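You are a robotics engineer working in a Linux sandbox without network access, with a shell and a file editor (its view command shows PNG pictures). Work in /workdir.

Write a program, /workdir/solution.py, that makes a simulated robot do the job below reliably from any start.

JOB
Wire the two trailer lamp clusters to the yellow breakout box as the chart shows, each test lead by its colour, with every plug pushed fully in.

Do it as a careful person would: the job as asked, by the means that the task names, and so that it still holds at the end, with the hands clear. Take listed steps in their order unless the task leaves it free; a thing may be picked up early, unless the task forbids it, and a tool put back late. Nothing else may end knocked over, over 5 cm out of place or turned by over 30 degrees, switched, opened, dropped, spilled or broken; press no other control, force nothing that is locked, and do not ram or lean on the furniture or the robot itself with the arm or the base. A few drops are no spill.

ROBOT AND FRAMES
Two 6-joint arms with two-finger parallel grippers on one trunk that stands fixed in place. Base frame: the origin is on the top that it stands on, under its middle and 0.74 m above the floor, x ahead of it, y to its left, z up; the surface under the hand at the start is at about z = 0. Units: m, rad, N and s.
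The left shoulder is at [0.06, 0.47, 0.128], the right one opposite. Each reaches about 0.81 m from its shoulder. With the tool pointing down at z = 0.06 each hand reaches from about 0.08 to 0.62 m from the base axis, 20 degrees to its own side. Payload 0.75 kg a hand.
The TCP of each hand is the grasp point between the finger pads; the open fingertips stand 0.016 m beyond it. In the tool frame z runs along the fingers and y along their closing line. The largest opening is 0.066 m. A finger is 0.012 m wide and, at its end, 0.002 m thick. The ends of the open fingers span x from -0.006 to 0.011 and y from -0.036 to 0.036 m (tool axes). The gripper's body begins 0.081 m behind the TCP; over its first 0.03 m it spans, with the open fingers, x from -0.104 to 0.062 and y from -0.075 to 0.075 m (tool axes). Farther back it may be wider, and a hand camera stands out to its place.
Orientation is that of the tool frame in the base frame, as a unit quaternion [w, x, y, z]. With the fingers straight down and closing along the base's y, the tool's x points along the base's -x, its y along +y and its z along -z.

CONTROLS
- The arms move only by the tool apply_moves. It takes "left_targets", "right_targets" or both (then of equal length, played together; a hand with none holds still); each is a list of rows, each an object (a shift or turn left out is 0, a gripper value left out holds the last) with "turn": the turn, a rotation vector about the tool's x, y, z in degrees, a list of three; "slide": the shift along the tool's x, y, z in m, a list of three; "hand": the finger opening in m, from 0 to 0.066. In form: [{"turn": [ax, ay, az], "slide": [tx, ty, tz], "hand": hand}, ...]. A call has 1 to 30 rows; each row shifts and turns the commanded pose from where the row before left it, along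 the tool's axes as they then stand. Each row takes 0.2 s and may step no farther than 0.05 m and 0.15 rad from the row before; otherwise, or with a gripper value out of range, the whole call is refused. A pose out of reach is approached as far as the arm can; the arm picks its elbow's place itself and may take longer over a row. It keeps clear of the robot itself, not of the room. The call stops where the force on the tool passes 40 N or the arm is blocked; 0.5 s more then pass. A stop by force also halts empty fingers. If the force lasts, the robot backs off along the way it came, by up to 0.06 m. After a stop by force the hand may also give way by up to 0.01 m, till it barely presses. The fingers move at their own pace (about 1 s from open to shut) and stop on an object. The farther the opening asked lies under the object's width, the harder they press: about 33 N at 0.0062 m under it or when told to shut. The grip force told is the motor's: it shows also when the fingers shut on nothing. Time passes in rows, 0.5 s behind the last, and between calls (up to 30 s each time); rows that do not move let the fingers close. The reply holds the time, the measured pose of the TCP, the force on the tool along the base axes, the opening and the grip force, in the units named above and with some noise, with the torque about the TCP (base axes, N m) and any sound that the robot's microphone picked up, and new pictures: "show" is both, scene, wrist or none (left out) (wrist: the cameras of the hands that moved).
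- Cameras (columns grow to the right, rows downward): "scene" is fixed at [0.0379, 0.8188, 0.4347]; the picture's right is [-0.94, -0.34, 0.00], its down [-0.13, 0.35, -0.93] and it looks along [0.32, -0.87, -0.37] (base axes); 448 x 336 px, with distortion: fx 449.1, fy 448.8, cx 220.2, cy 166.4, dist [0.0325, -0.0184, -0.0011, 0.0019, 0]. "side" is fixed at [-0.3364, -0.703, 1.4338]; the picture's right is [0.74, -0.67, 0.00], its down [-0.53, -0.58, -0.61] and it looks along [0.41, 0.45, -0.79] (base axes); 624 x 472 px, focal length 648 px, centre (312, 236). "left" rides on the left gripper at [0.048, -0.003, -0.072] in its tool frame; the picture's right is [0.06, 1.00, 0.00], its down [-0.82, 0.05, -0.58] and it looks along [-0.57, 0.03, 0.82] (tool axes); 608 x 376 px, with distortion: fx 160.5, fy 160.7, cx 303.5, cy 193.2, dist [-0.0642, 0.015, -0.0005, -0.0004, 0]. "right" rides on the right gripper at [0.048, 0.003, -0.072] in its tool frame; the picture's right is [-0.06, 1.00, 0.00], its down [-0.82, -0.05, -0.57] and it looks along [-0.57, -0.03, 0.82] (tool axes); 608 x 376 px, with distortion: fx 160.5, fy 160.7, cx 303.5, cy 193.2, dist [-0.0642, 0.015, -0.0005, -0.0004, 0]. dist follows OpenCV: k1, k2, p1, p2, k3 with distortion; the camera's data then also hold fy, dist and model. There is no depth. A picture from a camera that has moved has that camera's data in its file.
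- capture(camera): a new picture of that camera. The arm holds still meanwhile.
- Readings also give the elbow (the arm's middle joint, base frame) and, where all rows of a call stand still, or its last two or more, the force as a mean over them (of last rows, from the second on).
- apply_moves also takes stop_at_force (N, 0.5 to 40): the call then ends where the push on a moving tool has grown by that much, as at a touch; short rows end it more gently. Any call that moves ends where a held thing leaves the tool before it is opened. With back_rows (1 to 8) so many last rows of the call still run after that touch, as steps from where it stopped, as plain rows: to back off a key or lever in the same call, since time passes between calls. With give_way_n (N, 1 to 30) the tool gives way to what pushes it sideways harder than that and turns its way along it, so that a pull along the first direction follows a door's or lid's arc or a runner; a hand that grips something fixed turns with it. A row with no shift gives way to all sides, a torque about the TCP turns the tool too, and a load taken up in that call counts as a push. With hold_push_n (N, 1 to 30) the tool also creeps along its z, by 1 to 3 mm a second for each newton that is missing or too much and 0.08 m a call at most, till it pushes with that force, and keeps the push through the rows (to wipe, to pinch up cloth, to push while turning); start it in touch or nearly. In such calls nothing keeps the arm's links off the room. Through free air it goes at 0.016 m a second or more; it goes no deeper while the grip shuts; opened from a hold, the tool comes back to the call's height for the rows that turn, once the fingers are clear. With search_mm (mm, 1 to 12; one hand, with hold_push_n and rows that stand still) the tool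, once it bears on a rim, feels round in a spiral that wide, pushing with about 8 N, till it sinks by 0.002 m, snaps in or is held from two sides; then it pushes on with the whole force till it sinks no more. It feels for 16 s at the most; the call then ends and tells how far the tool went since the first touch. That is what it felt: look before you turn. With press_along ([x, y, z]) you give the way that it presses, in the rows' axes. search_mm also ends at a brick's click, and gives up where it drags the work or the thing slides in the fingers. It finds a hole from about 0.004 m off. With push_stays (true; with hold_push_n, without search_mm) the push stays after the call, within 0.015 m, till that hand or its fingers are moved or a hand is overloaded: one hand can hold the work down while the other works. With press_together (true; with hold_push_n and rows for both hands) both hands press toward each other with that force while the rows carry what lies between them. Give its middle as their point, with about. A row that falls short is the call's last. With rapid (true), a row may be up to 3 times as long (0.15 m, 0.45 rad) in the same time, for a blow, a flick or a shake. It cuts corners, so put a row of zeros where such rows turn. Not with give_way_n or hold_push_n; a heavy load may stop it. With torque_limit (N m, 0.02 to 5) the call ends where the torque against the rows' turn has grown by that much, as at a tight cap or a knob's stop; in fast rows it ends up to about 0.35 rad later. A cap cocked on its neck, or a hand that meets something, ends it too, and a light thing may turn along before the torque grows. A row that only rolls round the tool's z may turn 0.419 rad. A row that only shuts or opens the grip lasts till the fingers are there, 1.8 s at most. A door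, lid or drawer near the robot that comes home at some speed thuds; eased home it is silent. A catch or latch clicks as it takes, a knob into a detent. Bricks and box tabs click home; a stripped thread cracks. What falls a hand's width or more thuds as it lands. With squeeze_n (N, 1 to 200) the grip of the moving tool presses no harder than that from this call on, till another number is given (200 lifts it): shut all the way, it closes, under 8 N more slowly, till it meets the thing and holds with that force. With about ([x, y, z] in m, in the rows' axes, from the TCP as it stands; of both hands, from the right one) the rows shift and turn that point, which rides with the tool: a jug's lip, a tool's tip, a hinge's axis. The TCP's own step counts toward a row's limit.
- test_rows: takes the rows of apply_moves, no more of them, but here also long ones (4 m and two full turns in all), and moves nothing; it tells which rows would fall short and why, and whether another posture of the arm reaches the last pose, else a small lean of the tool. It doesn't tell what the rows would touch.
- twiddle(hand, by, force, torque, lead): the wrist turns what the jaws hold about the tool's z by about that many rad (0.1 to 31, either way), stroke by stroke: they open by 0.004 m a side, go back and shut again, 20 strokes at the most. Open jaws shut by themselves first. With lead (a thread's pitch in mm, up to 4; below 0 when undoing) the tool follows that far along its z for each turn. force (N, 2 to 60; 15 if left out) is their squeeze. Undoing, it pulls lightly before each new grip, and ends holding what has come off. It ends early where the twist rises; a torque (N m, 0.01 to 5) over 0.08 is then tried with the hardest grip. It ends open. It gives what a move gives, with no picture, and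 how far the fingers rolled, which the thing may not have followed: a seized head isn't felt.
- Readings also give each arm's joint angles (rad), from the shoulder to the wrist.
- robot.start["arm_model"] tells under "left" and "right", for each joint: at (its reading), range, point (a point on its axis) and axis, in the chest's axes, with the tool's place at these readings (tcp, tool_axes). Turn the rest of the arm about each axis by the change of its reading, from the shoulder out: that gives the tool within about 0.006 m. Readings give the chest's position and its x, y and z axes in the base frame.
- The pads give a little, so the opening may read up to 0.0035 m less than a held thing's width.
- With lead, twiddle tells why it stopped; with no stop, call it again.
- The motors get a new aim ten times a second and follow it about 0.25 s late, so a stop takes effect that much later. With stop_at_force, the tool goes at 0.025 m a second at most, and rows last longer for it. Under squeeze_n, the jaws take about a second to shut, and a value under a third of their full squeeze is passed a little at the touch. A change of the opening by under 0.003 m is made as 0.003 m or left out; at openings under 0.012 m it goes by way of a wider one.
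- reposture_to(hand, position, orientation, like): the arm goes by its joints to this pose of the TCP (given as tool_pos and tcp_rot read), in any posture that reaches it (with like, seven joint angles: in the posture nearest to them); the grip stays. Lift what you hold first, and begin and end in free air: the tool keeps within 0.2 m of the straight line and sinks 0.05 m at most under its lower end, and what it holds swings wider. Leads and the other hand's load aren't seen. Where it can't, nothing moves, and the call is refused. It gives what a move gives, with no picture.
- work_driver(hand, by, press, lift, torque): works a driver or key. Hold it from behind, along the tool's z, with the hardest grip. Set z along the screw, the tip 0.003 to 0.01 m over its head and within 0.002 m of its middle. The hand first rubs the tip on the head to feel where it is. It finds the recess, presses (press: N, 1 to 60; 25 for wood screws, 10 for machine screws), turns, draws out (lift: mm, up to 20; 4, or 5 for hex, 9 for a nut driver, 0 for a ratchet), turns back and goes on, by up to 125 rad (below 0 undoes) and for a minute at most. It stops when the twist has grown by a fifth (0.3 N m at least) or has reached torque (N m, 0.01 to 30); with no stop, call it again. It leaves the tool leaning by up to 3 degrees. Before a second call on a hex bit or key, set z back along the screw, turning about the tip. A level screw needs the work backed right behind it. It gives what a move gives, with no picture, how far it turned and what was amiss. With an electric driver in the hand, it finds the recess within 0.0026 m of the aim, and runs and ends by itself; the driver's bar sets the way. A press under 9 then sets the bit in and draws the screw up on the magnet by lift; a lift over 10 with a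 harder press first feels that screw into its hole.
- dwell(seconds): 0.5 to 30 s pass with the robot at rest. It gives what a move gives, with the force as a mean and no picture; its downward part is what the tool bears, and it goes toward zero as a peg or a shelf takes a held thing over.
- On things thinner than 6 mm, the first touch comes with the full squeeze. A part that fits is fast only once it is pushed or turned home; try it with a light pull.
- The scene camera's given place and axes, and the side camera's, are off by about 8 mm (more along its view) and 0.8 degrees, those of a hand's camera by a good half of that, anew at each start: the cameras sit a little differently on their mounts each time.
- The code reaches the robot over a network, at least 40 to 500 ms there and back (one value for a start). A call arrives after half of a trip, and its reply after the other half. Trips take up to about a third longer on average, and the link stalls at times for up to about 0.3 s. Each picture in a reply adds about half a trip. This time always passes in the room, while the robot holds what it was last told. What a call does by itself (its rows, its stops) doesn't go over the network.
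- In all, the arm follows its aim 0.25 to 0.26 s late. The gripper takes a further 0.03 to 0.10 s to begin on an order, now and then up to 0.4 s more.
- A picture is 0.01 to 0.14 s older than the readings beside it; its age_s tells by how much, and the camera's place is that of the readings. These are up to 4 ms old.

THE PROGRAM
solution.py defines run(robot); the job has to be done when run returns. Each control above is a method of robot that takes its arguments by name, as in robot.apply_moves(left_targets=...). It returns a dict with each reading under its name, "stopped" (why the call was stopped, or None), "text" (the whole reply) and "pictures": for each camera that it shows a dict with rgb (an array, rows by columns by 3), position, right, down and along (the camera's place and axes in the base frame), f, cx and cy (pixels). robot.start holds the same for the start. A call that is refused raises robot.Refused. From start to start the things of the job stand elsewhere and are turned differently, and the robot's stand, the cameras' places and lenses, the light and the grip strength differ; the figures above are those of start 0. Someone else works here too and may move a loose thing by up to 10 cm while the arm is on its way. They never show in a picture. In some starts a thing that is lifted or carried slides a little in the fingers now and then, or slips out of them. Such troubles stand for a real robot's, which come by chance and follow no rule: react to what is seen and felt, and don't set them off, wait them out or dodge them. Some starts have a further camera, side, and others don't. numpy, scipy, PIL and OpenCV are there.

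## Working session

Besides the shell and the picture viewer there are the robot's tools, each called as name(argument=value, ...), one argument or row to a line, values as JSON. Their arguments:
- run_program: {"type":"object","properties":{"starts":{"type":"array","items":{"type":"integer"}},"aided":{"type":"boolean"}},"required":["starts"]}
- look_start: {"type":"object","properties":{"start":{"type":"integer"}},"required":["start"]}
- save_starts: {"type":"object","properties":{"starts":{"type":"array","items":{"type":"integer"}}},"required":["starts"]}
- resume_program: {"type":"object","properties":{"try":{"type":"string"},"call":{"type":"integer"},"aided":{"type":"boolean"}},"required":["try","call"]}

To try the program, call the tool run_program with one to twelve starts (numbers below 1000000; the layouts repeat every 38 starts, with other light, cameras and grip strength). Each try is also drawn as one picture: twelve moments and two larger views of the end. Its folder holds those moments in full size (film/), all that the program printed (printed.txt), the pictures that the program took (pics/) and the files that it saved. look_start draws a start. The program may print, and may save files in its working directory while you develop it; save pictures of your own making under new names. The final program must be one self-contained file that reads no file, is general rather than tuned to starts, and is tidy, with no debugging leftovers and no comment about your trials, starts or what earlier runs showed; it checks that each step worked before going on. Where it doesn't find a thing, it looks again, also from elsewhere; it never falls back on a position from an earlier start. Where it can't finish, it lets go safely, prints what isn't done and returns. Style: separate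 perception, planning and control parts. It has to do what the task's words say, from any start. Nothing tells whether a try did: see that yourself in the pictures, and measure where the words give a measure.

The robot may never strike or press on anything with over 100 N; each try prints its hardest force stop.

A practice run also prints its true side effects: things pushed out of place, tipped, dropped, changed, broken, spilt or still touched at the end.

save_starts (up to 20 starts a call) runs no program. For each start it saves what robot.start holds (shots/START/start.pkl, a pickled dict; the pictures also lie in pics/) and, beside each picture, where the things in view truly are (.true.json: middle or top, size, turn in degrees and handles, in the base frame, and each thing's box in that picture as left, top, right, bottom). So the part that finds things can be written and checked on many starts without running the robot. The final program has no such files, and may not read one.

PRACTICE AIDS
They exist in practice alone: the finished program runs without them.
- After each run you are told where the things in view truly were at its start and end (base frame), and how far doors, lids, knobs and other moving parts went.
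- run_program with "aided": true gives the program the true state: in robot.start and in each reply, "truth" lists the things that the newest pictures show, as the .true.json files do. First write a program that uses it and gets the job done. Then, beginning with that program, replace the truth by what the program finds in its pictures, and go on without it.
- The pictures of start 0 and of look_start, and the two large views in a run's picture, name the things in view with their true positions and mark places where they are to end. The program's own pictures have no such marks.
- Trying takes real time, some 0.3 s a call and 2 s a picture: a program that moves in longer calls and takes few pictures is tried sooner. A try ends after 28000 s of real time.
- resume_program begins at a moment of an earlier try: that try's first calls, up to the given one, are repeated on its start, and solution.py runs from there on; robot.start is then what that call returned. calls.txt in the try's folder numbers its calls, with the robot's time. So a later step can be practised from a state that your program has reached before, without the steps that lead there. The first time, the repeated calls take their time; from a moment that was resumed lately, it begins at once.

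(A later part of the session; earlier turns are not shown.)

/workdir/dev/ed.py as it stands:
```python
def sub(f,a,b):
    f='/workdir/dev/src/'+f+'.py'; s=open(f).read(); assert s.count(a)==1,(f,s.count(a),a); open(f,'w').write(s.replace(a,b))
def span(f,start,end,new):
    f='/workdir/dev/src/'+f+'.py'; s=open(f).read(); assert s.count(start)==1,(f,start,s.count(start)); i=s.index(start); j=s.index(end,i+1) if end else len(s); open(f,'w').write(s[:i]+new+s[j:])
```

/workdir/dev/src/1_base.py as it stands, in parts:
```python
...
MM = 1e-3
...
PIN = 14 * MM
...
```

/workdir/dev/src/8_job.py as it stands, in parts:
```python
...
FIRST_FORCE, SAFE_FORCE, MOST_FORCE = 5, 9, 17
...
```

run_program(
  starts=[2,9,20,22,26,32],
  aided=true,
)

```text
start 2: the program crashed; ended at 111 s after 65 calls; force stops 0; side effects: none; picture: runs/032_start2/film.png
truly, at the start (base frame, m): yellow test lead middle [0.221, 0.095, 0.003]; yellow plug middle [0.339, 0.119, 0.007], turned -88.0 degrees; yellow plug middle [0.341, 0.07, 0.007], turned -90.0 degrees; blue test lead middle [0.262, -0.089, 0.003]; blue plug middle [0.38, -0.063, 0.007], turned -89.0 degrees; blue plug middle [0.381, -0.113, 0.007], turned -89.0 degrees; black test lead middle [0.281, 0.248, 0.003]; black plug middle [0.36, 0.34, 0.007], turned -52.0 degrees; black plug middle [0.39, 0.3, 0.007], turned -52.0 degrees; brown test lead middle [0.215, 0.144, 0.003]; brown plug middle [0.31, 0.221, 0.007], turned -61.0 degrees; brown plug middle [0.329, 0.181, 0.007], turned -65.0 degrees; red test lead middle [0.217, -0.172, 0.003]; red plug middle [0.337, -0.158, 0.007], turned -95.0 degrees; red plug middle [0.333, -0.208, 0.007], turned -95.0 degrees; green test lead middle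 [0.253, -0.01, 0.003]
truly, at the end (base frame, m): yellow test lead middle [0.221, 0.095, 0.003]; yellow plug middle [0.339, 0.119, 0.007], turned -88.0 degrees; yellow plug middle [0.341, 0.07, 0.007], turned -90.0 degrees; blue test lead middle [0.262, -0.089, 0.003]; blue plug middle [0.38, -0.063, 0.007], turned -89.0 degrees; blue plug middle [0.381, -0.113, 0.007], turned -89.0 degrees; black test lead middle [0.281, 0.248, 0.003]; black plug middle [0.36, 0.34, 0.007], turned -52.0 degrees; black plug middle [0.39, 0.3, 0.007], turned -52.0 degrees; brown test lead middle [0.215, 0.144, 0.003]; brown plug middle [0.31, 0.221, 0.007], turned -61.0 degrees; brown plug middle [0.329, 0.181, 0.007], turned -65.0 degrees; red test lead middle [0.217, -0.172, 0.003]; red plug middle [0.337, -0.158, 0.007], turned -95.0 degrees; red plug middle [0.333, -0.208, 0.007], turned -95.0 degrees; green test lead middle [0.235, -0.026, 0.007]
seated 0 steps 1 pushes 0 mishaps 0 calls 65 t 110.7 cpu 28
Traceback (most recent call last):
  File "solution.py", line 1793, in run
    try: _run(_Spy(robot))
         ~~~~^^^^^^^^^^^^^
  File "solution.py", line 1759, in run
    Job(robot).work()
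    ~~~~~~~~~~~~~~~^^
  File "solution.py", line 1749, in work
    self.wire()
    ~~~~~~~~~^^
  File "solution.py", line 1740, in wire
    idle = 0 if self.next_plug() else idle + 1
                ~~~~~~~~~~~~~~^^
  File "solution.py", line 1725, in next_plug
    Handling(self.rig, self.planner, step).perform()
    ~~~~~~~~~~~~~~~~~~~~~~~~~~~~~~~~~~~~~~~~~~~~~~^^
  File "solution.py", line 1500, in perform
    self.seat()
    ~~~~~~~~~^^
  File "solution.py", line 1691, in seat
    if self.push_home(apply(held, PIN_TIP), frame[:3, 0], self.aim(unit, frame, held, offset)):
       ~~~~~~~~~~~~~~^^^^^^^^^^^^^^^^^^^^^^^^^^^^^^^^^^^^^^^^^^^^^^^^^^^^^^^^^^^^^^^^^^^^^^^^^
  File "solution.py", line 1675, in push_home
    self.wriggle_in(push, start)
    ~~~~~~~~~~~~~~~^^^^^^^^^^^^^
  File "solution.py", line 1658, in wriggle_in
    force += (gain < 0.8 * MM) - (gain > 2 * MM and force > FIRST_FORCE)
             ~~~~~~~~~~~~~~~~~~^~~~~~~~~~~~~~~~~~~~~~~~~~~~~~~~~~~~~~~~~
TypeError: numpy boolean subtract, the `-` operator, is not supported, use the bitwise_xor, the `^` operator, or the logical_xor function instead.

start 9: the program crashed; ended at 121 s after 71 calls; force stops 0; side effects: none; picture: runs/032_start9/film.png
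truly, at the start (base frame, m): yellow test lead middle [0.278, 0.142, 0.003]; yellow plug middle [0.399, 0.134, 0.007], turned -102.0 degrees; yellow plug middle [0.385, 0.086, 0.007], turned -108.0 degrees; blue test lead middle [0.266, -0.138, 0.008]; blue plug middle [0.378, -0.094, 0.007], turned -85.0 degrees; blue plug middle [0.382, -0.144, 0.007], turned -85.0 degrees; black test lead middle [0.221, 0.251, 0.003]; black plug middle [0.331, 0.321, 0.007], turned -65.0 degrees; black plug middle [0.327, 0.275, 0.007], turned -59.0 degrees; brown test lead middle [0.273, 0.201, 0.004]; brown plug middle [0.393, 0.225, 0.007], turned -90.0 degrees; brown plug middle [0.391, 0.175, 0.007], turned -94.0 degrees; red test lead middle [0.186, -0.128, 0.003]; red plug middle [0.304, -0.157, 0.007], turned -116.0 degrees; red plug middle [0.282, -0.202, 0.007], turned -116.0 degrees; green test lead middle [0.277, 0.006, 0.003]
truly, at the end (base frame, m): yellow test lead middle [0.278, 0.14, 0.003]; yellow plug middle [0.399, 0.133, 0.007], turned -100.0 degrees; yellow plug middle [0.385, 0.086, 0.007], turned -108.0 degrees; blue test lead middle [0.266, -0.138, 0.008]; blue plug middle [0.378, -0.094, 0.007], turned -85.0 degrees; blue plug middle [0.382, -0.144, 0.007], turned -85.0 degrees; black test lead middle [0.247, 0.152, 0.005]; black plug middle [0.303, 0.259, 0.007], turned -31.0 degrees; black plug middle [0.342, 0.226, 0.007], turned -49.0 degrees; brown test lead middle [0.283, 0.128, 0.016]; brown plug middle [0.336, 0.214, 0.026], turned -68.0 degrees; brown plug middle [0.387, 0.183, 0.007], turned -46.0 degrees; red test lead middle [0.186, -0.128, 0.003]; red plug middle [0.304, -0.157, 0.007], turned -116.0 degrees; red plug middle [0.282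, -0.202, 0.007], turned -116.0 degrees; green test lead middle [0.277, 0.006, 0.003]
seated 0 steps 1 pushes 0 mishaps 0 calls 71 t 121.1 cpu 28
Traceback (most recent call last):
  File "solution.py", line 1793, in run
    try: _run(_Spy(robot))
         ~~~~^^^^^^^^^^^^^
  File "solution.py", line 1759, in run
    Job(robot).work()
    ~~~~~~~~~~~~~~~^^
  File "solution.py", line 1749, in work
    self.wire()
    ~~~~~~~~~^^
  File "solution.py", line 1740, in wire
    idle = 0 if self.next_plug() else idle + 1
                ~~~~~~~~~~~~~~^^
  File "solution.py", line 1725, in next_plug
    Handling(self.rig, self.planner, step).perform()
    ~~~~~~~~~~~~~~~~~~~~~~~~~~~~~~~~~~~~~~~~~~~~~~^^
  File "solution.py", line 1500, in perform
    self.seat()
    ~~~~~~~~~^^
  File "solution.py", line 1691, in seat
    if self.push_home(apply(held, PIN_TIP), frame[:3, 0], self.aim(unit, frame, held, offset)):
       ~~~~~~~~~~~~~~^^^^^^^^^^^^^^^^^^^^^^^^^^^^^^^^^^^^^^^^^^^^^^^^^^^^^^^^^^^^^^^^^^^^^^^^^
  File "solution.py", line 1675, in push_home
    self.wriggle_in(push, start)
    ~~~~~~~~~~~~~~~^^^^^^^^^^^^^
  File "solution.py", line 1658, in wriggle_in
    force += (gain < 0.8 * MM) - (gain > 2 * MM and force > FIRST_FORCE)
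             ~~~~~~~~~~~~~~~~~~^~~~~~~~~~~~~~~~~~~~~~~~~~~~~~~~~~~~~~~~~
TypeError: numpy boolean subtract, the `-` operator, is not supported, use the bitwise_xor, the `^` operator, or the logical_xor function instead.

start 20: the program crashed; ended at 157 s after 119 calls; force stops 0; side effects: none; picture: runs/032_start20/film.png
truly, at the start (base frame, m): yellow test lead middle [0.255, 0.09, 0.003]; yellow plug middle [0.368, 0.134, 0.007], turned -81.0 degrees; yellow plug middle [0.376, 0.085, 0.007], turned -81.0 degrees; blue test lead middle [0.26, -0.155, 0.003]; blue plug middle [0.357, -0.083, 0.007], turned -65.0 degrees; blue plug middle [0.379, -0.128, 0.007], turned -65.0 degrees; black test lead middle [0.185, 0.271, 0.003]; black plug middle [0.304, 0.296, 0.007], turned -90.0 degrees; black plug middle [0.303, 0.246, 0.007], turned -90.0 degrees; brown test lead middle [0.272, 0.21, 0.002]; brown plug middle [0.392, 0.238, 0.007], turned -95.0 degrees; brown plug middle [0.388, 0.188, 0.007], turned -95.0 degrees; red test lead middle [0.212, -0.26, 0.003]; red plug middle [0.311, -0.189, 0.007], turned -66.0 degrees; red plug middle [0.331, -0.235, 0.007], turned -66.0 degrees; green test lead middle [0.228, -0.015, 0.003]
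truly, at the end (base frame, m): yellow test lead middle [0.255, 0.089, 0.003]; yellow plug middle [0.368, 0.134, 0.007], turned -80.0 degrees; yellow plug middle [0.376, 0.085, 0.007], turned -81.0 degrees; blue test lead middle [0.26, -0.155, 0.003]; blue plug middle [0.357, -0.083, 0.007], turned -65.0 degrees; blue plug middle [0.379, -0.128, 0.007], turned -65.0 degrees; black test lead middle [0.185, 0.271, 0.003]; black plug middle [0.304, 0.296, 0.007], turned -90.0 degrees; black plug middle [0.303, 0.246, 0.007], turned -90.0 degrees; brown test lead middle [0.194, 0.208, 0.004]; brown plug middle [0.233, 0.328, 0.009], turned -74.0 degrees; brown plug middle [0.345, 0.175, 0.007], turned -103.0 degrees; red test lead middle [0.212, -0.26, 0.003]; red plug middle [0.311, -0.189, 0.007], turned -66.0 degrees; red plug middle [0.331, -0.235, 0.007], turned -66.0 degrees; green test lead middle [0.228, -0.015, 0.003]
seated 0 steps 1 pushes 2 mishaps 0 calls 119 t 156.7 cpu 31
Traceback (most recent call last):
  File "solution.py", line 1793, in run
    try: _run(_Spy(robot))
         ~~~~^^^^^^^^^^^^^
  File "solution.py", line 1759, in run
    Job(robot).work()
    ~~~~~~~~~~~~~~~^^
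  File "solution.py", line 1749, in work
    self.wire()
    ~~~~~~~~~^^
  File "solution.py", line 1740, in wire
    idle = 0 if self.next_plug() else idle + 1
                ~~~~~~~~~~~~~~^^
  File "solution.py", line 1725, in next_plug
    Handling(self.rig, self.planner, step).perform()
    ~~~~~~~~~~~~~~~~~~~~~~~~~~~~~~~~~~~~~~~~~~~~~~^^
  File "solution.py", line 1500, in perform
    self.seat()
    ~~~~~~~~~^^
  File "solution.py", line 1691, in seat
    if self.push_home(apply(held, PIN_TIP), frame[:3, 0], self.aim(unit, frame, held, offset)):
       ~~~~~~~~~~~~~~^^^^^^^^^^^^^^^^^^^^^^^^^^^^^^^^^^^^^^^^^^^^^^^^^^^^^^^^^^^^^^^^^^^^^^^^^
  File "solution.py", line 1675, in push_home
    self.wriggle_in(push, start)
    ~~~~~~~~~~~~~~~^^^^^^^^^^^^^
  File "solution.py", line 1658, in wriggle_in
    force += (gain < 0.8 * MM) - (gain > 2 * MM and force > FIRST_FORCE)
             ~~~~~~~~~~~~~~~~~~^~~~~~~~~~~~~~~~~~~~~~~~~~~~~~~~~~~~~~~~~
TypeError: numpy boolean subtract, the `-` operator, is not supported, use the bitwise_xor, the `^` operator, or the logical_xor function instead.

start 22: the program crashed; ended at 139 s after 73 calls; force stops 0; side effects: none; picture: runs/032_start22/film.png
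truly, at the start (base frame, m): yellow test lead middle [0.281, 0.072, 0.004]; yellow plug middle [0.4, 0.069, 0.007], turned -102.0 degrees; yellow plug middle [0.392, 0.019, 0.007], turned -102.0 degrees; blue test lead middle [0.25, -0.176, 0.003]; blue plug middle [0.364, -0.136, 0.007], turned -82.0 degrees; blue plug middle [0.371, -0.185, 0.007], turned -82.0 degrees; black test lead middle [0.19, 0.254, 0.003]; black plug middle [0.311, 0.263, 0.007], turned -97.0 degrees; black plug middle [0.304, 0.214, 0.007], turned -97.0 degrees; brown test lead middle [0.221, 0.136, 0.003]; brown plug middle [0.341, 0.175, 0.007], turned -81.0 degrees; brown plug middle [0.334, 0.127, 0.007], turned -81.0 degrees; red test lead middle [0.247, -0.348, 0.003]; red plug middle [0.324, -0.256, 0.007], turned -50.0 degrees; red plug middle [0.356, -0.294, 0.007], turned -51.0 degrees; green test lead middle [0.248, -0.033, 0.003]
truly, at the end (base frame, m): yellow test lead middle [0.279, 0.066, 0.003]; yellow plug middle [0.4, 0.069, 0.007], turned -102.0 degrees; yellow plug middle [0.392, 0.019, 0.007], turned -102.0 degrees; blue test lead middle [0.25, -0.176, 0.003]; blue plug middle [0.364, -0.136, 0.007], turned -82.0 degrees; blue plug middle [0.371, -0.185, 0.007], turned -82.0 degrees; black test lead middle [0.19, 0.254, 0.003]; black plug middle [0.311, 0.263, 0.007], turned -97.0 degrees; black plug middle [0.304, 0.214, 0.007], turned -97.0 degrees; brown test lead middle [0.215, 0.084, 0.003]; brown plug middle [0.304, 0.171, 0.007], turned -69.0 degrees; brown plug middle [0.321, 0.123, 0.007], turned -41.0 degrees; red test lead middle [0.247, -0.348, 0.003]; red plug middle [0.324, -0.256, 0.007], turned -50.0 degrees; red plug middle [0.356, -0.294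, 0.007], turned -51.0 degrees; green test lead middle [0.248, -0.033, 0.003]
seated 0 steps 1 pushes 0 mishaps 0 calls 73 t 138.4 cpu 29
Traceback (most recent call last):
  File "solution.py", line 1793, in run
    try: _run(_Spy(robot))
         ~~~~^^^^^^^^^^^^^
  File "solution.py", line 1759, in run
    Job(robot).work()
    ~~~~~~~~~~~~~~~^^
  File "solution.py", line 1749, in work
    self.wire()
    ~~~~~~~~~^^
  File "solution.py", line 1740, in wire
    idle = 0 if self.next_plug() else idle + 1
                ~~~~~~~~~~~~~~^^
  File "solution.py", line 1725, in next_plug
    Handling(self.rig, self.planner, step).perform()
    ~~~~~~~~~~~~~~~~~~~~~~~~~~~~~~~~~~~~~~~~~~~~~~^^
  File "solution.py", line 1500, in perform
    self.seat()
    ~~~~~~~~~^^
  File "solution.py", line 1691, in seat
    if self.push_home(apply(held, PIN_TIP), frame[:3, 0], self.aim(unit, frame, held, offset)):
       ~~~~~~~~~~~~~~^^^^^^^^^^^^^^^^^^^^^^^^^^^^^^^^^^^^^^^^^^^^^^^^^^^^^^^^^^^^^^^^^^^^^^^^^
  File "solution.py", line 1675, in push_home
    self.wriggle_in(push, start)
    ~~~~~~~~~~~~~~~^^^^^^^^^^^^^
  File "solution.py", line 1658, in wriggle_in
    force += (gain < 0.8 * MM) - (gain > 2 * MM and force > FIRST_FORCE)
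             ~~~~~~~~~~~~~~~~~~^~~~~~~~~~~~~~~~~~~~~~~~~~~~~~~~~~~~~~~~~
TypeError: numpy boolean subtract, the `-` operator, is not supported, use the bitwise_xor, the `^` operator, or the logical_xor function instead.

start 26: the program crashed; ended at 201 s after 116 calls; force stops 0; side effects: none; picture: runs/032_start26/film.png
truly, at the start (base frame, m): yellow test lead middle [0.249, 0.068, 0.003]; yellow plug middle [0.37, 0.072, 0.007], turned -100.0 degrees; yellow plug middle [0.361, 0.023, 0.007], turned -100.0 degrees; blue test lead middle [0.227, -0.151, 0.003]; blue plug middle [0.346, -0.127, 0.007], turned -91.0 degrees; blue plug middle [0.345, -0.177, 0.007], turned -92.0 degrees; black test lead middle [0.275, 0.259, 0.003]; black plug middle [0.382, 0.314, 0.007], turned -74.0 degrees; black plug middle [0.396, 0.266, 0.007], turned -74.0 degrees; brown test lead middle [0.259, 0.145, 0.003]; brown plug middle [0.368, 0.198, 0.007], turned -75.0 degrees; brown plug middle [0.38, 0.15, 0.007], turned -75.0 degrees; red test lead middle [0.245, -0.211, 0.004]; red plug middle [0.359, -0.255, 0.007], turned -114.0 degrees; red plug middle [0.332, -0.294, 0.007], turned -125.0 degrees; green test lead middle [0.234, -0.042, 0.003]
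truly, at the end (base frame, m): yellow test lead middle [0.249, 0.067, 0.003]; yellow plug middle [0.37, 0.072, 0.007], turned -100.0 degrees; yellow plug middle [0.361, 0.023, 0.007], turned -100.0 degrees; blue test lead middle [0.227, -0.151, 0.003]; blue plug middle [0.346, -0.127, 0.007], turned -91.0 degrees; blue plug middle [0.345, -0.177, 0.007], turned -92.0 degrees; black test lead middle [0.275, 0.259, 0.003]; black plug middle [0.382, 0.314, 0.007], turned -74.0 degrees; black plug middle [0.396, 0.266, 0.007], turned -74.0 degrees; brown test lead middle [0.225, 0.138, 0.004]; brown plug middle [0.336, 0.192, 0.008], turned -74.0 degrees; brown plug middle [0.347, 0.116, 0.007], turned -80.0 degrees; red test lead middle [0.245, -0.211, 0.004]; red plug middle [0.359, -0.255, 0.007], turned -114.0 degrees; red plug middle [0.332, -0.294, 0.007], turned -125.0 degrees; green test lead middle [0.229, -0.049, 0.003]
seated 0 steps 1 pushes 2 mishaps 0 calls 116 t 200.6 cpu 30
Traceback (most recent call last):
  File "solution.py", line 1793, in run
    try: _run(_Spy(robot))
         ~~~~^^^^^^^^^^^^^
  File "solution.py", line 1759, in run
    Job(robot).work()
    ~~~~~~~~~~~~~~~^^
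  File "solution.py", line 1749, in work
    self.wire()
    ~~~~~~~~~^^
  File "solution.py", line 1740, in wire
    idle = 0 if self.next_plug() else idle + 1
                ~~~~~~~~~~~~~~^^
  File "solution.py", line 1725, in next_plug
    Handling(self.rig, self.planner, step).perform()
    ~~~~~~~~~~~~~~~~~~~~~~~~~~~~~~~~~~~~~~~~~~~~~~^^
  File "solution.py", line 1500, in perform
    self.seat()
    ~~~~~~~~~^^
  File "solution.py", line 1691, in seat
    if self.push_home(apply(held, PIN_TIP), frame[:3, 0], self.aim(unit, frame, held, offset)):
       ~~~~~~~~~~~~~~^^^^^^^^^^^^^^^^^^^^^^^^^^^^^^^^^^^^^^^^^^^^^^^^^^^^^^^^^^^^^^^^^^^^^^^^^
  File "solution.py", line 1675, in push_home
    self.wriggle_in(push, start)
    ~~~~~~~~~~~~~~~^^^^^^^^^^^^^
  File "solution.py", line 1658, in wriggle_in
    force += (gain < 0.8 * MM) - (gain > 2 * MM and force > FIRST_FORCE)
             ~~~~~~~~~~~~~~~~~~^~~~~~~~~~~~~~~~~~~~~~~~~~~~~~~~~~~~~~~~~
TypeError: numpy boolean subtract, the `-` operator, is not supported, use the bitwise_xor, the `^` operator, or the logical_xor function instead.

start 32: the program crashed; ended at 152 s after 73 calls; force stops 0; side effects: none; picture: runs/032_start32/film.png
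truly, at the start (base frame, m): yellow test lead middle [0.192, 0.211, 0.003]; yellow plug middle [0.313, 0.221, 0.007], turned -97.0 degrees; yellow plug middle [0.306, 0.171, 0.007], turned -97.0 degrees; blue test lead middle [0.151, -0.007, 0.003]; blue plug middle [0.267, 0.03, 0.007], turned -84.0 degrees; blue plug middle [0.272, -0.02, 0.007], turned -84.0 degrees; black test lead middle [0.246, 0.494, 0.003]; black plug middle [0.355, 0.443, 0.007], turned -127.0 degrees; black plug middle [0.325, 0.403, 0.007], turned -127.0 degrees; brown test lead middle [0.215, 0.31, 0.003]; brown plug middle [0.332, 0.34, 0.007], turned -88.0 degrees; brown plug middle [0.334, 0.29, 0.007], turned -88.0 degrees; red test lead middle [0.115, -0.099, 0.003]; red plug middle [0.229, -0.057, 0.007], turned -82.0 degrees; red plug middle [0.236, -0.107, 0.007], turned -82.0 degrees; green test lead middle [0.237, 0.108, 0.003]
truly, at the end (base frame, m): yellow test lead middle [0.192, 0.211, 0.003]; yellow plug middle [0.313, 0.221, 0.007], turned -97.0 degrees; yellow plug middle [0.306, 0.171, 0.007], turned -97.0 degrees; blue test lead middle [0.178, 0.003, 0.003]; blue plug middle [0.277, 0.03, 0.007], turned -106.0 degrees; blue plug middle [0.312, -0.021, 0.007], turned -90.0 degrees; black test lead middle [0.246, 0.494, 0.003]; black plug middle [0.355, 0.443, 0.007], turned -127.0 degrees; black plug middle [0.325, 0.403, 0.007], turned -127.0 degrees; brown test lead middle [0.215, 0.31, 0.003]; brown plug middle [0.332, 0.34, 0.007], turned -88.0 degrees; brown plug middle [0.334, 0.29, 0.007], turned -88.0 degrees; red test lead middle [0.115, -0.099, 0.003]; red plug middle [0.229, -0.057, 0.007], turned -82.0 degrees; red plug middle [0.236, -0.107, 0.007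], turned -82.0 degrees; green test lead middle [0.237, 0.108, 0.003]
seated 0 steps 1 pushes 0 mishaps 0 calls 73 t 152.2 cpu 45
Traceback (most recent call last):
  File "solution.py", line 1793, in run
    try: _run(_Spy(robot))
         ~~~~^^^^^^^^^^^^^
  File "solution.py", line 1759, in run
    Job(robot).work()
    ~~~~~~~~~~~~~~~^^
  File "solution.py", line 1749, in work
    self.wire()
    ~~~~~~~~~^^
  File "solution.py", line 1740, in wire
    idle = 0 if self.next_plug() else idle + 1
                ~~~~~~~~~~~~~~^^
  File "solution.py", line 1725, in next_plug
    Handling(self.rig, self.planner, step).perform()
    ~~~~~~~~~~~~~~~~~~~~~~~~~~~~~~~~~~~~~~~~~~~~~~^^
  File "solution.py", line 1500, in perform
    self.seat()
    ~~~~~~~~~^^
  File "solution.py", line 1691, in seat
    if self.push_home(apply(held, PIN_TIP), frame[:3, 0], self.aim(unit, frame, held, offset)):
       ~~~~~~~~~~~~~~^^^^^^^^^^^^^^^^^^^^^^^^^^^^^^^^^^^^^^^^^^^^^^^^^^^^^^^^^^^^^^^^^^^^^^^^^
  File "solution.py", line 1675, in push_home
    self.wriggle_in(push, start)
    ~~~~~~~~~~~~~~~^^^^^^^^^^^^^
  File "solution.py", line 1658, in wriggle_in
    force += (gain < 0.8 * MM) - (gain > 2 * MM and force > FIRST_FORCE)
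             ~~~~~~~~~~~~~~~~~~^~~~~~~~~~~~~~~~~~~~~~~~~~~~~~~~~~~~~~~~~
TypeError: numpy boolean subtract, the `-` operator, is not supported, use the bitwise_xor, the `^` operator, or the logical_xor function instead.
```

```bash
cd /workdir/dev; python - <<'E'
from ed import *
sub('8_job','''                force += (gain < 0.8 * MM) - (gain > 2 * MM and force > FIRST_FORCE)
                force = min(force, MOST_FORCE if depths[-1] < PIN + 3 * MM else SAFE_FORCE)
''','''                force += 1 if gain < 0.8 * MM else -1 if gain > 2 * MM else 0
                force = np.clip(force, FIRST_FORCE, MOST_FORCE if depths[-1] < PIN + 3 * MM else SAFE_FORCE)
''')
E
for s in 2 9 20 22 26 32; do echo "== $s"; grep -vE "mount|search|plugs" ../runs/032_start$s/notes.txt | cut -c1-150 | sed 's/^\([0-9]*\) t[0-9]* /\1 /' | sed 's/calibrated \([0-9]* [0-9]*\).*/cal \1/' | tr '\n' ';' | cut -c1-1700; echo; done
```

```text
== 2
14 cal 210 203;16 STEP green right (right,TURN) (0.366,-0.0275) 2 (30,0,0) (-0,24) 1.19 0;17 hover (1,(0.5,1.5),0);17 shaft (0,0,0,0,0);24 down (0.412,0.946,0.522);26 grip 12.1;35 hold 12.1 (-0.331,0.706);37 locate 6 (0.863,0.358,-0.0663) -0.156;41 near 2 (0.0859,-0.227,0.342) (-21.9,0.877,-0.802);44 aim 5 (-4.81,0.145,-0.0696) (-0.219,0.14,0.494);50 aside (0.0351,(0.322,-0.028));

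== 9
14 cal 212 203;16 STEP brown left (box,58R) (0.393,0.226) 0 (30,0,0) (0,24) 0 0;17 hover (0.983,(0,0),0);17 shaft (0,0,0,0,0);24 down (-0.45,1.65,-0.817);26 grip 11.8;37 hold 11.8 (-0.359,0.713);39 locate 9 (-0.521,0.192,-0.433) -0.0168;43 near 2 (0.114,0.0354,0.52) (-22,-1.43,-0.962);48 aim 3.3 (-3.55,0.0815,-0.047) (0.122,0.0606,0.12);54 aside (0.185,(0.32,0.221));

== 20
14 cal 220 211;16 STEP brown left (box,58R) (0.394,0.237) -5 (30,0,0) (10,32) 0.175 0;17 hover (0.96,(-0.5,0.5),1);17 shaft (0,0,0,0,0);24 down (-0.79,-0.492,-0.706);26 grip 11.8;37 hold 11.8 (1.45,0.479);39 locate 3 (-0.278,0.0103,-0.309) 0.115;43 near 2 (0.267,1.05,0.55) (-21.6,0.808,-0.442);47 aim 4 (-3.33,0.476,-0.205) (-0.241,0.117,-0.258);52 push 1.1 5:1.5 5:0.8 0.8 MISS;58 hold 11.8 (1.45,0.479);60 locate 4 (0.704,0.266,-0.454) 0.393;64 near 1 (0.0188,1.46,0.37) (-20.2,0.0401,-0.156);70 aim 2.6 (-2.8,-0.906,1.51) (-0.213,-0.0977,-0.285);75 push -0.3 5:0.1 5:0.3 0.3 MISS;81 hold 11.8 (1.45,0.479);83 locate 3 (-1.04,-0.0998,-0.39) -0.438;87 near 2 (0.323,1.05,1.03) (-22,-0.271,-0.835);93 aim 2.6 (-2.54,-1.68,0.396) (-0.349,-0.186,-0.687);99 aside (0.958,(0.232,0.319));

== 22
14 cal 209 197;16 STEP brown left (box,58R) (0.342,0.176) 9 (30,0,0) (18,38) 0.314 0;17 hover (0.958,(2,0.5),0);17 shaft (0,0,0,0,0);24 down (-1.99,-0.469,0.616);26 grip 11.9;36 hold 11.9 (-0.342,-0.27);39 locate 2 (0.0779,0.455,0.154) 0.181;40 locate 1 (0.106,1.03,0.199) -0.00769;42 locate 4 (-0.604,-0.152,0.375) 0.114;47 near 2 (0.0759,0.638,0.467) (-23.4,-0.56,0.596);50 aim 5 (-5.11,-0.0285,0.214) (0.238,0.394,0.169);56 aside (0.202,(0.306,0.171));

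== 26
14 cal 225 214;16 STEP brown left (box,58R) (0.369,0.205) 16 (30,0,0) (18,38) 0.314 0;17 hover (0.98,(-2,-2.5),-1);17 shaft (0,0,0,0,0);24 down (-0.479,1.1,-0.527);26 grip 12;37 hold 12 (1.8,-0.506);39 locate 5 (0.0953,0.424,0.812) 0.245;44 near 2 (-0.0872,0.849,0.291) (-23.3,-0.893,0.248);49 aim 3.3 (-2.7,-0.119,-0.158) (0.231,0.269,-0.476);54 push 0.4 5:2.2 5:2.6 2.6 MISS;60 hold 12 (2.06,-0.721);62 locate 5 (0.326,0.0438,0.906) 0.302;67 near 2 (-0.118,0.607,0.142) (-22.6,-0.398,0.894);73 aim 2.6 (-2.95,-1.28,0.104) (0.0904,0.281,-0.693);78 push 1.0 5:1.1 5:1.0 1.0 MISS;84 hold 12 (2.05,-0.713);86 locate 5 (0.401,0.000496,0.785) -0.134;91 near 2 (-0.102,0.703,0.0357) (-23.7,-1.32,-0.808);94 aim 5 (-5.01,-0.278,0.0531) (0.107,0.437,-0.225);100 aside (0.0378,(0.334,0.2));

== 32
14 cal 149 116;22 cal 191 183;24 STEP blue left (box,54G) (0.274,-0.0215) 6 (30,0,0) (0,-24) 0.0209 0.00104;25 hover (0.988,(1,-1.5),0);25 shaft (0,0,0,0,0);32 down (0.579,-0.686,-0.114);34 grip 11.9;43 hold 11.9 (-1.08,1.72);45 locate 9 (0.1,-0.324,0.281) 0.228;49 near 1 (-0.00341,1.44,0.261) (-22.5,-0.624,0.0144);52 aim 5 (-5.88,-0.311,0.073) (0.00743,-0.176,0.174);58 aside (0.129,(0.318,-0.0237));
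```

```bash
cd /workdir/dev; ls; wc -l src/*.py; cat src/1*.py src/2*.py
```

```text
D.pkl
D3.pkl
S.pkl
a1.py
a2.py
a3.py
a4.py
a5.py
an.py
b1.py
b10.py
b11.py
b12.py
b13.py
b2.py
b3.py
b4.py
b5.py
b6.py
b7.py
b8.py
b9.py
base.py
build.sh
c1.py
c2.py
c3.py
c4.py
c5.py
c6.py
c7.py
c8.py
cam.py
common.py
ctl.py
e1.py
e10.py
e11.py
e2.py
e2h.py
e3.py
e4.py
e5.py
e6.py
e7.py
e8.py
e9.py
ed.py
faces.py
fing.pkl
fing0.py
fing1.pkl
fing1.py
fing2.py
fit0.pkl
fit0.py
fit1.py
fit2.py
fr.pkl
hooks.py
k.py
kin.py
lag.py
lagrows.pkl
lib.py
mk.py
old015
old029
p0.py
p1.py
s1.py
s2.py
s3.py
s4.py
s5.py
s6.py
s7.py
s8.py
s9.py
src
stiff.py
strip.py
t1.py
t2.py
t3.py
v1.py
v2.py
v3.py
x1.py
x2.py
x3.py
x4.py
x5.py
xh.py
  102 src/1_base.py
  135 src/2_camera.py
  239 src/3_units.py
  228 src/4_plugs.py
  109 src/5_arm.py
  306 src/6_plan.py
  186 src/7_control.py
  456 src/8_job.py
 1761 total
"""Wire two trailer lamp clusters to the yellow breakout box with six coloured test leads.

Parts: the job and its things, perception, planning, control, and the work itself.
Lengths are in metres unless multiplied by MM; poses are 4 x 4 matrices.
"""
from contextlib import suppress
from dataclasses import dataclass, replace
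from itertools import combinations, permutations, product

import cv2
import numpy as np
from scipy.optimize import least_squares
from scipy.spatial.transform import Rotation

MM = 1e-3
DEG = np.pi / 180

# ======================================================================================
# The job and its things
# ======================================================================================

# The wiring chart: each lead joins a socket of the box to a socket of a lamp cluster.
CHART = {
    "yellow": (("box", "L"), ("left", "TURN")),
    "blue": (("box", "54G"), ("left", "FOG")),
    "black": (("box", "58L"), ("left", "TAIL")),
    "brown": (("box", "58R"), ("right", "TAIL")),
    "red": (("box", "54"), ("right", "STOP")),
    "green": (("box", "R"), ("right", "TURN")),
}
COLOUR_OF = {socket: colour for colour, sockets in CHART.items() for socket in sockets}

# A plug's frame lies in the middle of its body, with x toward the pin and z up.
HALF_BODY = 13 * MM
HALF_WIDTH = 6.5 * MM
PIN = 14 * MM
PIN_TIP = np.array([HALF_BODY + PIN, 0, 0])

# A unit's frame lies on the bench under the middle of its face, with x into the face and z up.
SOCKET_HEIGHT = 36 * MM

# Outline of one finger as the hand's camera sees it (tool frame, y from the pad outward).
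FINGER = np.array([[-27.6, 7.7, -60], [0.2, 0, 16], [9.9, 0, 16], [9.9, 2.1, 16], [21.1, 26.2, -40]]) * MM
FINGER_HEEL = FINGER[2]
WIDE_OPEN = 66 * MM


def turn(vector):
    return cv2.Rodrigues(np.asarray(vector, float))[0]


def pose(rotation=np.eye(3), place=(0, 0, 0)):
    result = np.eye(4)
    result[:3, :3], result[:3, 3] = rotation, place
    return result


def flat(x, y, yaw=0.0, z=0.0):
    """The pose of a level thing."""
    return pose(turn([0, 0, yaw]), [x, y, z])


def inverse(frame):
    return pose(frame[:3, :3].T, -frame[:3, :3].T @ frame[:3, 3])


def apply(frame, points):
    return np.asarray(points) @ frame[:3, :3].T + frame[:3, 3]


def moved(frame, shift, spin=(0, 0, 0)):
    """A pose shifted along the base axes and turned about its own origin."""
    return pose(turn(spin) @ frame[:3, :3], frame[:3, 3] + shift)


def difference(frame, other):
    """The shift and the turn, along the base axes, that take the other pose to this one."""
    return np.r_[frame[:3, 3] - other[:3, 3], Rotation.from_matrix(frame[:3, :3] @ other[:3, :3].T).as_rotvec()]


def heading(frame):
    return np.arctan2(frame[1, 0], frame[0, 0])


def wrap(angle):
    return (angle + np.pi) % (2 * np.pi) - np.pi


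def tilted(tilt, yaw=0.0):
    """The tool's orientation with the fingers leaning forward from straight down."""
    return turn([0, 0, yaw]) @ turn([0, -tilt, 0]) @ np.diag([-1.0, 1.0, -1.0])


def corners(low, high):
    return np.stack(np.meshgrid(*zip(low, high)), -1).reshape(-1, 3)


def patch(xs, ys, z):
    """A level grid of points, given in mm; rows run along y and columns along x."""
    return np.stack(np.meshgrid(xs, ys, [z]), -1)[:, :, 0] * MM


# ======================================================================================
# Perception: cameras
# ======================================================================================


def sample(image, pixels, mode=cv2.INTER_LINEAR):
    pixels = np.asarray(pixels, np.float32)
    return cv2.remap(image, pixels[..., 0], pixels[..., 1], mode)


def fill_hull(image, pixels, value):
    hull = cv2.convexHull(np.clip(pixels, -5000, 5000).astype(np.float32))
    cv2.fillConvexPoly(image, np.round(hull * 16).astype(np.int32), value, shift=4)


class Lens:
    def __init__(self, picture):
        self.focal = np.array([picture["f"], picture.get("fy", picture["f"])])
        self.centre = np.array([picture["cx"], picture["cy"]])
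        self.distortion = np.array(picture.get("dist", np.zeros(5)), float)
        self.shape = picture["rgb"].shape[:2]

    def project(self, points):
        """Pixels of points given in the camera's frame."""
        depth = np.maximum(points[..., 2], MM)
        x, y = points[..., 0] / depth, points[..., 1] / depth
        k1, k2, p1, p2, k3 = self.distortion
        r2 = np.minimum(x * x + y * y, 9)
        gain = 1 + r2 * (k1 + r2 * (k2 + r2 * k3))
        bent = [x * gain + 2 * p1 * x * y + p2 * (r2 + 2 * x * x), y * gain + p1 * (r2 + 2 * y * y) + 2 * p2 * x * y]
        return np.stack(bent, -1) * self.focal + self.centre


def finger_points(mount, side, opening):
    """One finger's outline in the camera's frame."""
    return apply(inverse(mount), (FINGER + [0, opening / 2, 0]) * [1, side, 1])


def finger_edges(lens, mount, opening):
    """Pixels along the edges of both fingers, with the outward normal at each."""
    pixels, normals = [], []
    for side in (1, -1):
        outline = finger_points(mount, side, opening)
        for a, b, span in ((0, 1, (0.05, 0.93, 16)), (1, 2, (0.3, 0.7, 4)), (3, 4, (0.08, 0.75, 14))):
            edge = outline[b] - outline[a]
            points = outline[a] + np.linspace(*span)[:, None] * edge
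            along = lens.project(points + 0.01 * edge) - lens.project(points)
            pixels.append(lens.project(points))
            normals.append(side * along[:, ::-1] * [1, -1] / np.linalg.norm(along, axis=1)[:, None])
    return np.vstack(pixels), np.vstack(normals)


def fit_mount(lens, nominal, shots):
    """The camera's true pose on the hand, from pictures (opening, rgb) of the fingers over the bare bench.

    Also returns the share of the fingers' outline that agrees with it."""
    shots = [(opening, rgb.max(2).astype(np.float32)) for opening, rgb in shots]

    def mount(x):
        return nominal @ pose(turn(x[3:]), x[:3])

    def contrast(x):
        pixels, normals = finger_edges(lens, mount(x), shots[0][0])
        outside, inside = sample(shots[0][1], np.stack([pixels + 3 * normals, pixels - 3 * normals]))
        return np.mean(outside - inside)

    def seen_edges(opening, grey, x, reach):
        pixels, normals = finger_edges(lens, mount(x), opening)
        steps = np.arange(-reach, reach + 0.01, 0.25)
        profile = sample(grey, pixels[:, None] + normals[:, None] * steps[:, None])
        dark, light = np.median(profile[:, :4], 1)[:, None], np.median(profile[:, -4:], 1)[:, None]
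        lit = np.clip((profile - dark) / (light - dark + 1e-3), 0, 1).sum(1) * 0.25
        return opening, pixels + normals * (reach + 0.125 - lit)[:, None], (light - dark)[:, 0] > 60

    def misfit(x, edges):
        parts = [x / 0.01]
        for opening, seen, clear in edges:
            pixels, normals = finger_edges(lens, mount(x), opening)
            parts.append(((seen - pixels) * normals).sum(1)[clear] / 0.3)
        return np.concatenate(parts)

    grid = np.mgrid[-12:13:2, -12:13:2, -25:26:5].reshape(3, -1).T * MM
    x = max(np.c_[grid, 0 * grid], key=contrast)
    for reach in (7, 5, 3.5):
        edges = [seen_edges(opening, grey, x, reach) for opening, grey in shots]
        fit = least_squares(misfit, x, x_scale=0.01, loss="cauchy", args=(edges,))
        x = fit.x
    return mount(x), np.sum(abs(fit.fun[6:]) < 2) / sum(len(seen) for _, seen, _ in edges)


def clear_of_fingers(lens, mount, opening):
    """A mask of the pixels that the gripper does not hide."""
    mask = np.ones(lens.shape, np.uint8)
    for side in (1, -1):
        root, toe, heel, rim, back = finger_points(mount, side, opening)
        inner = lens.project(np.vstack([np.linspace(root, toe, 8), heel]))
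        outer = lens.project(np.linspace(rim, rim + 0.85 * (back - rim), 8))
        knee = outer[-1]
        out, up = np.sign(knee[0] - inner[-1, 0]), np.sign(inner[0, 1] - inner[-1, 1])
        far_side, far_top = lens.centre + [400 * out, 300 * up]
        beyond = [knee + [30 * out, -8 * up], [far_side, knee[1] - 20 * up], [far_side, far_top], [inner[0, 0], far_top]]
        cv2.fillPoly(mask, [np.round(np.vstack([inner, outer, beyond]) * 16).astype(np.int32)], 0, shift=4)
    return cv2.erode(mask, np.ones((3, 3)))


class View:
    """A picture of a hand's camera, with the state of the arm that took it."""

    def __init__(self, arm, rgb):
        self.arm, self.lens, self.rgb = arm, arm.lens, rgb
        self.image = rgb.astype(np.float32)
        self.reading, self.opening = arm.reading, arm.opening
        self.sensitivity = arm.model.sensitivity(arm.joints, arm.reading)
        self.clear = clear_of_fingers(arm.lens, arm.mount, arm.opening)

    @property
    def tool(self):
        return self.arm.model.corrected(self.reading, self.sensitivity)

    @property
    def camera(self):
        return self.tool @ self.arm.mount

    def project(self, points):
        return self.lens.project(apply(inverse(self.camera), points))

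    def hide(self, mask, frame, low, high):
        """Clears the part of a mask that a box, given in its own frame, covers."""
        points = np.stack(np.meshgrid(*np.linspace(low, high, 5).T), -1).reshape(-1, 3)
        points = apply(inverse(self.camera) @ frame, points)
        points = points[points[:, 2] > 0.3 * np.linalg.norm(points, axis=1)]
        if len(points) > 2:
            fill_hull(mask, self.lens.project(points), 0)
```

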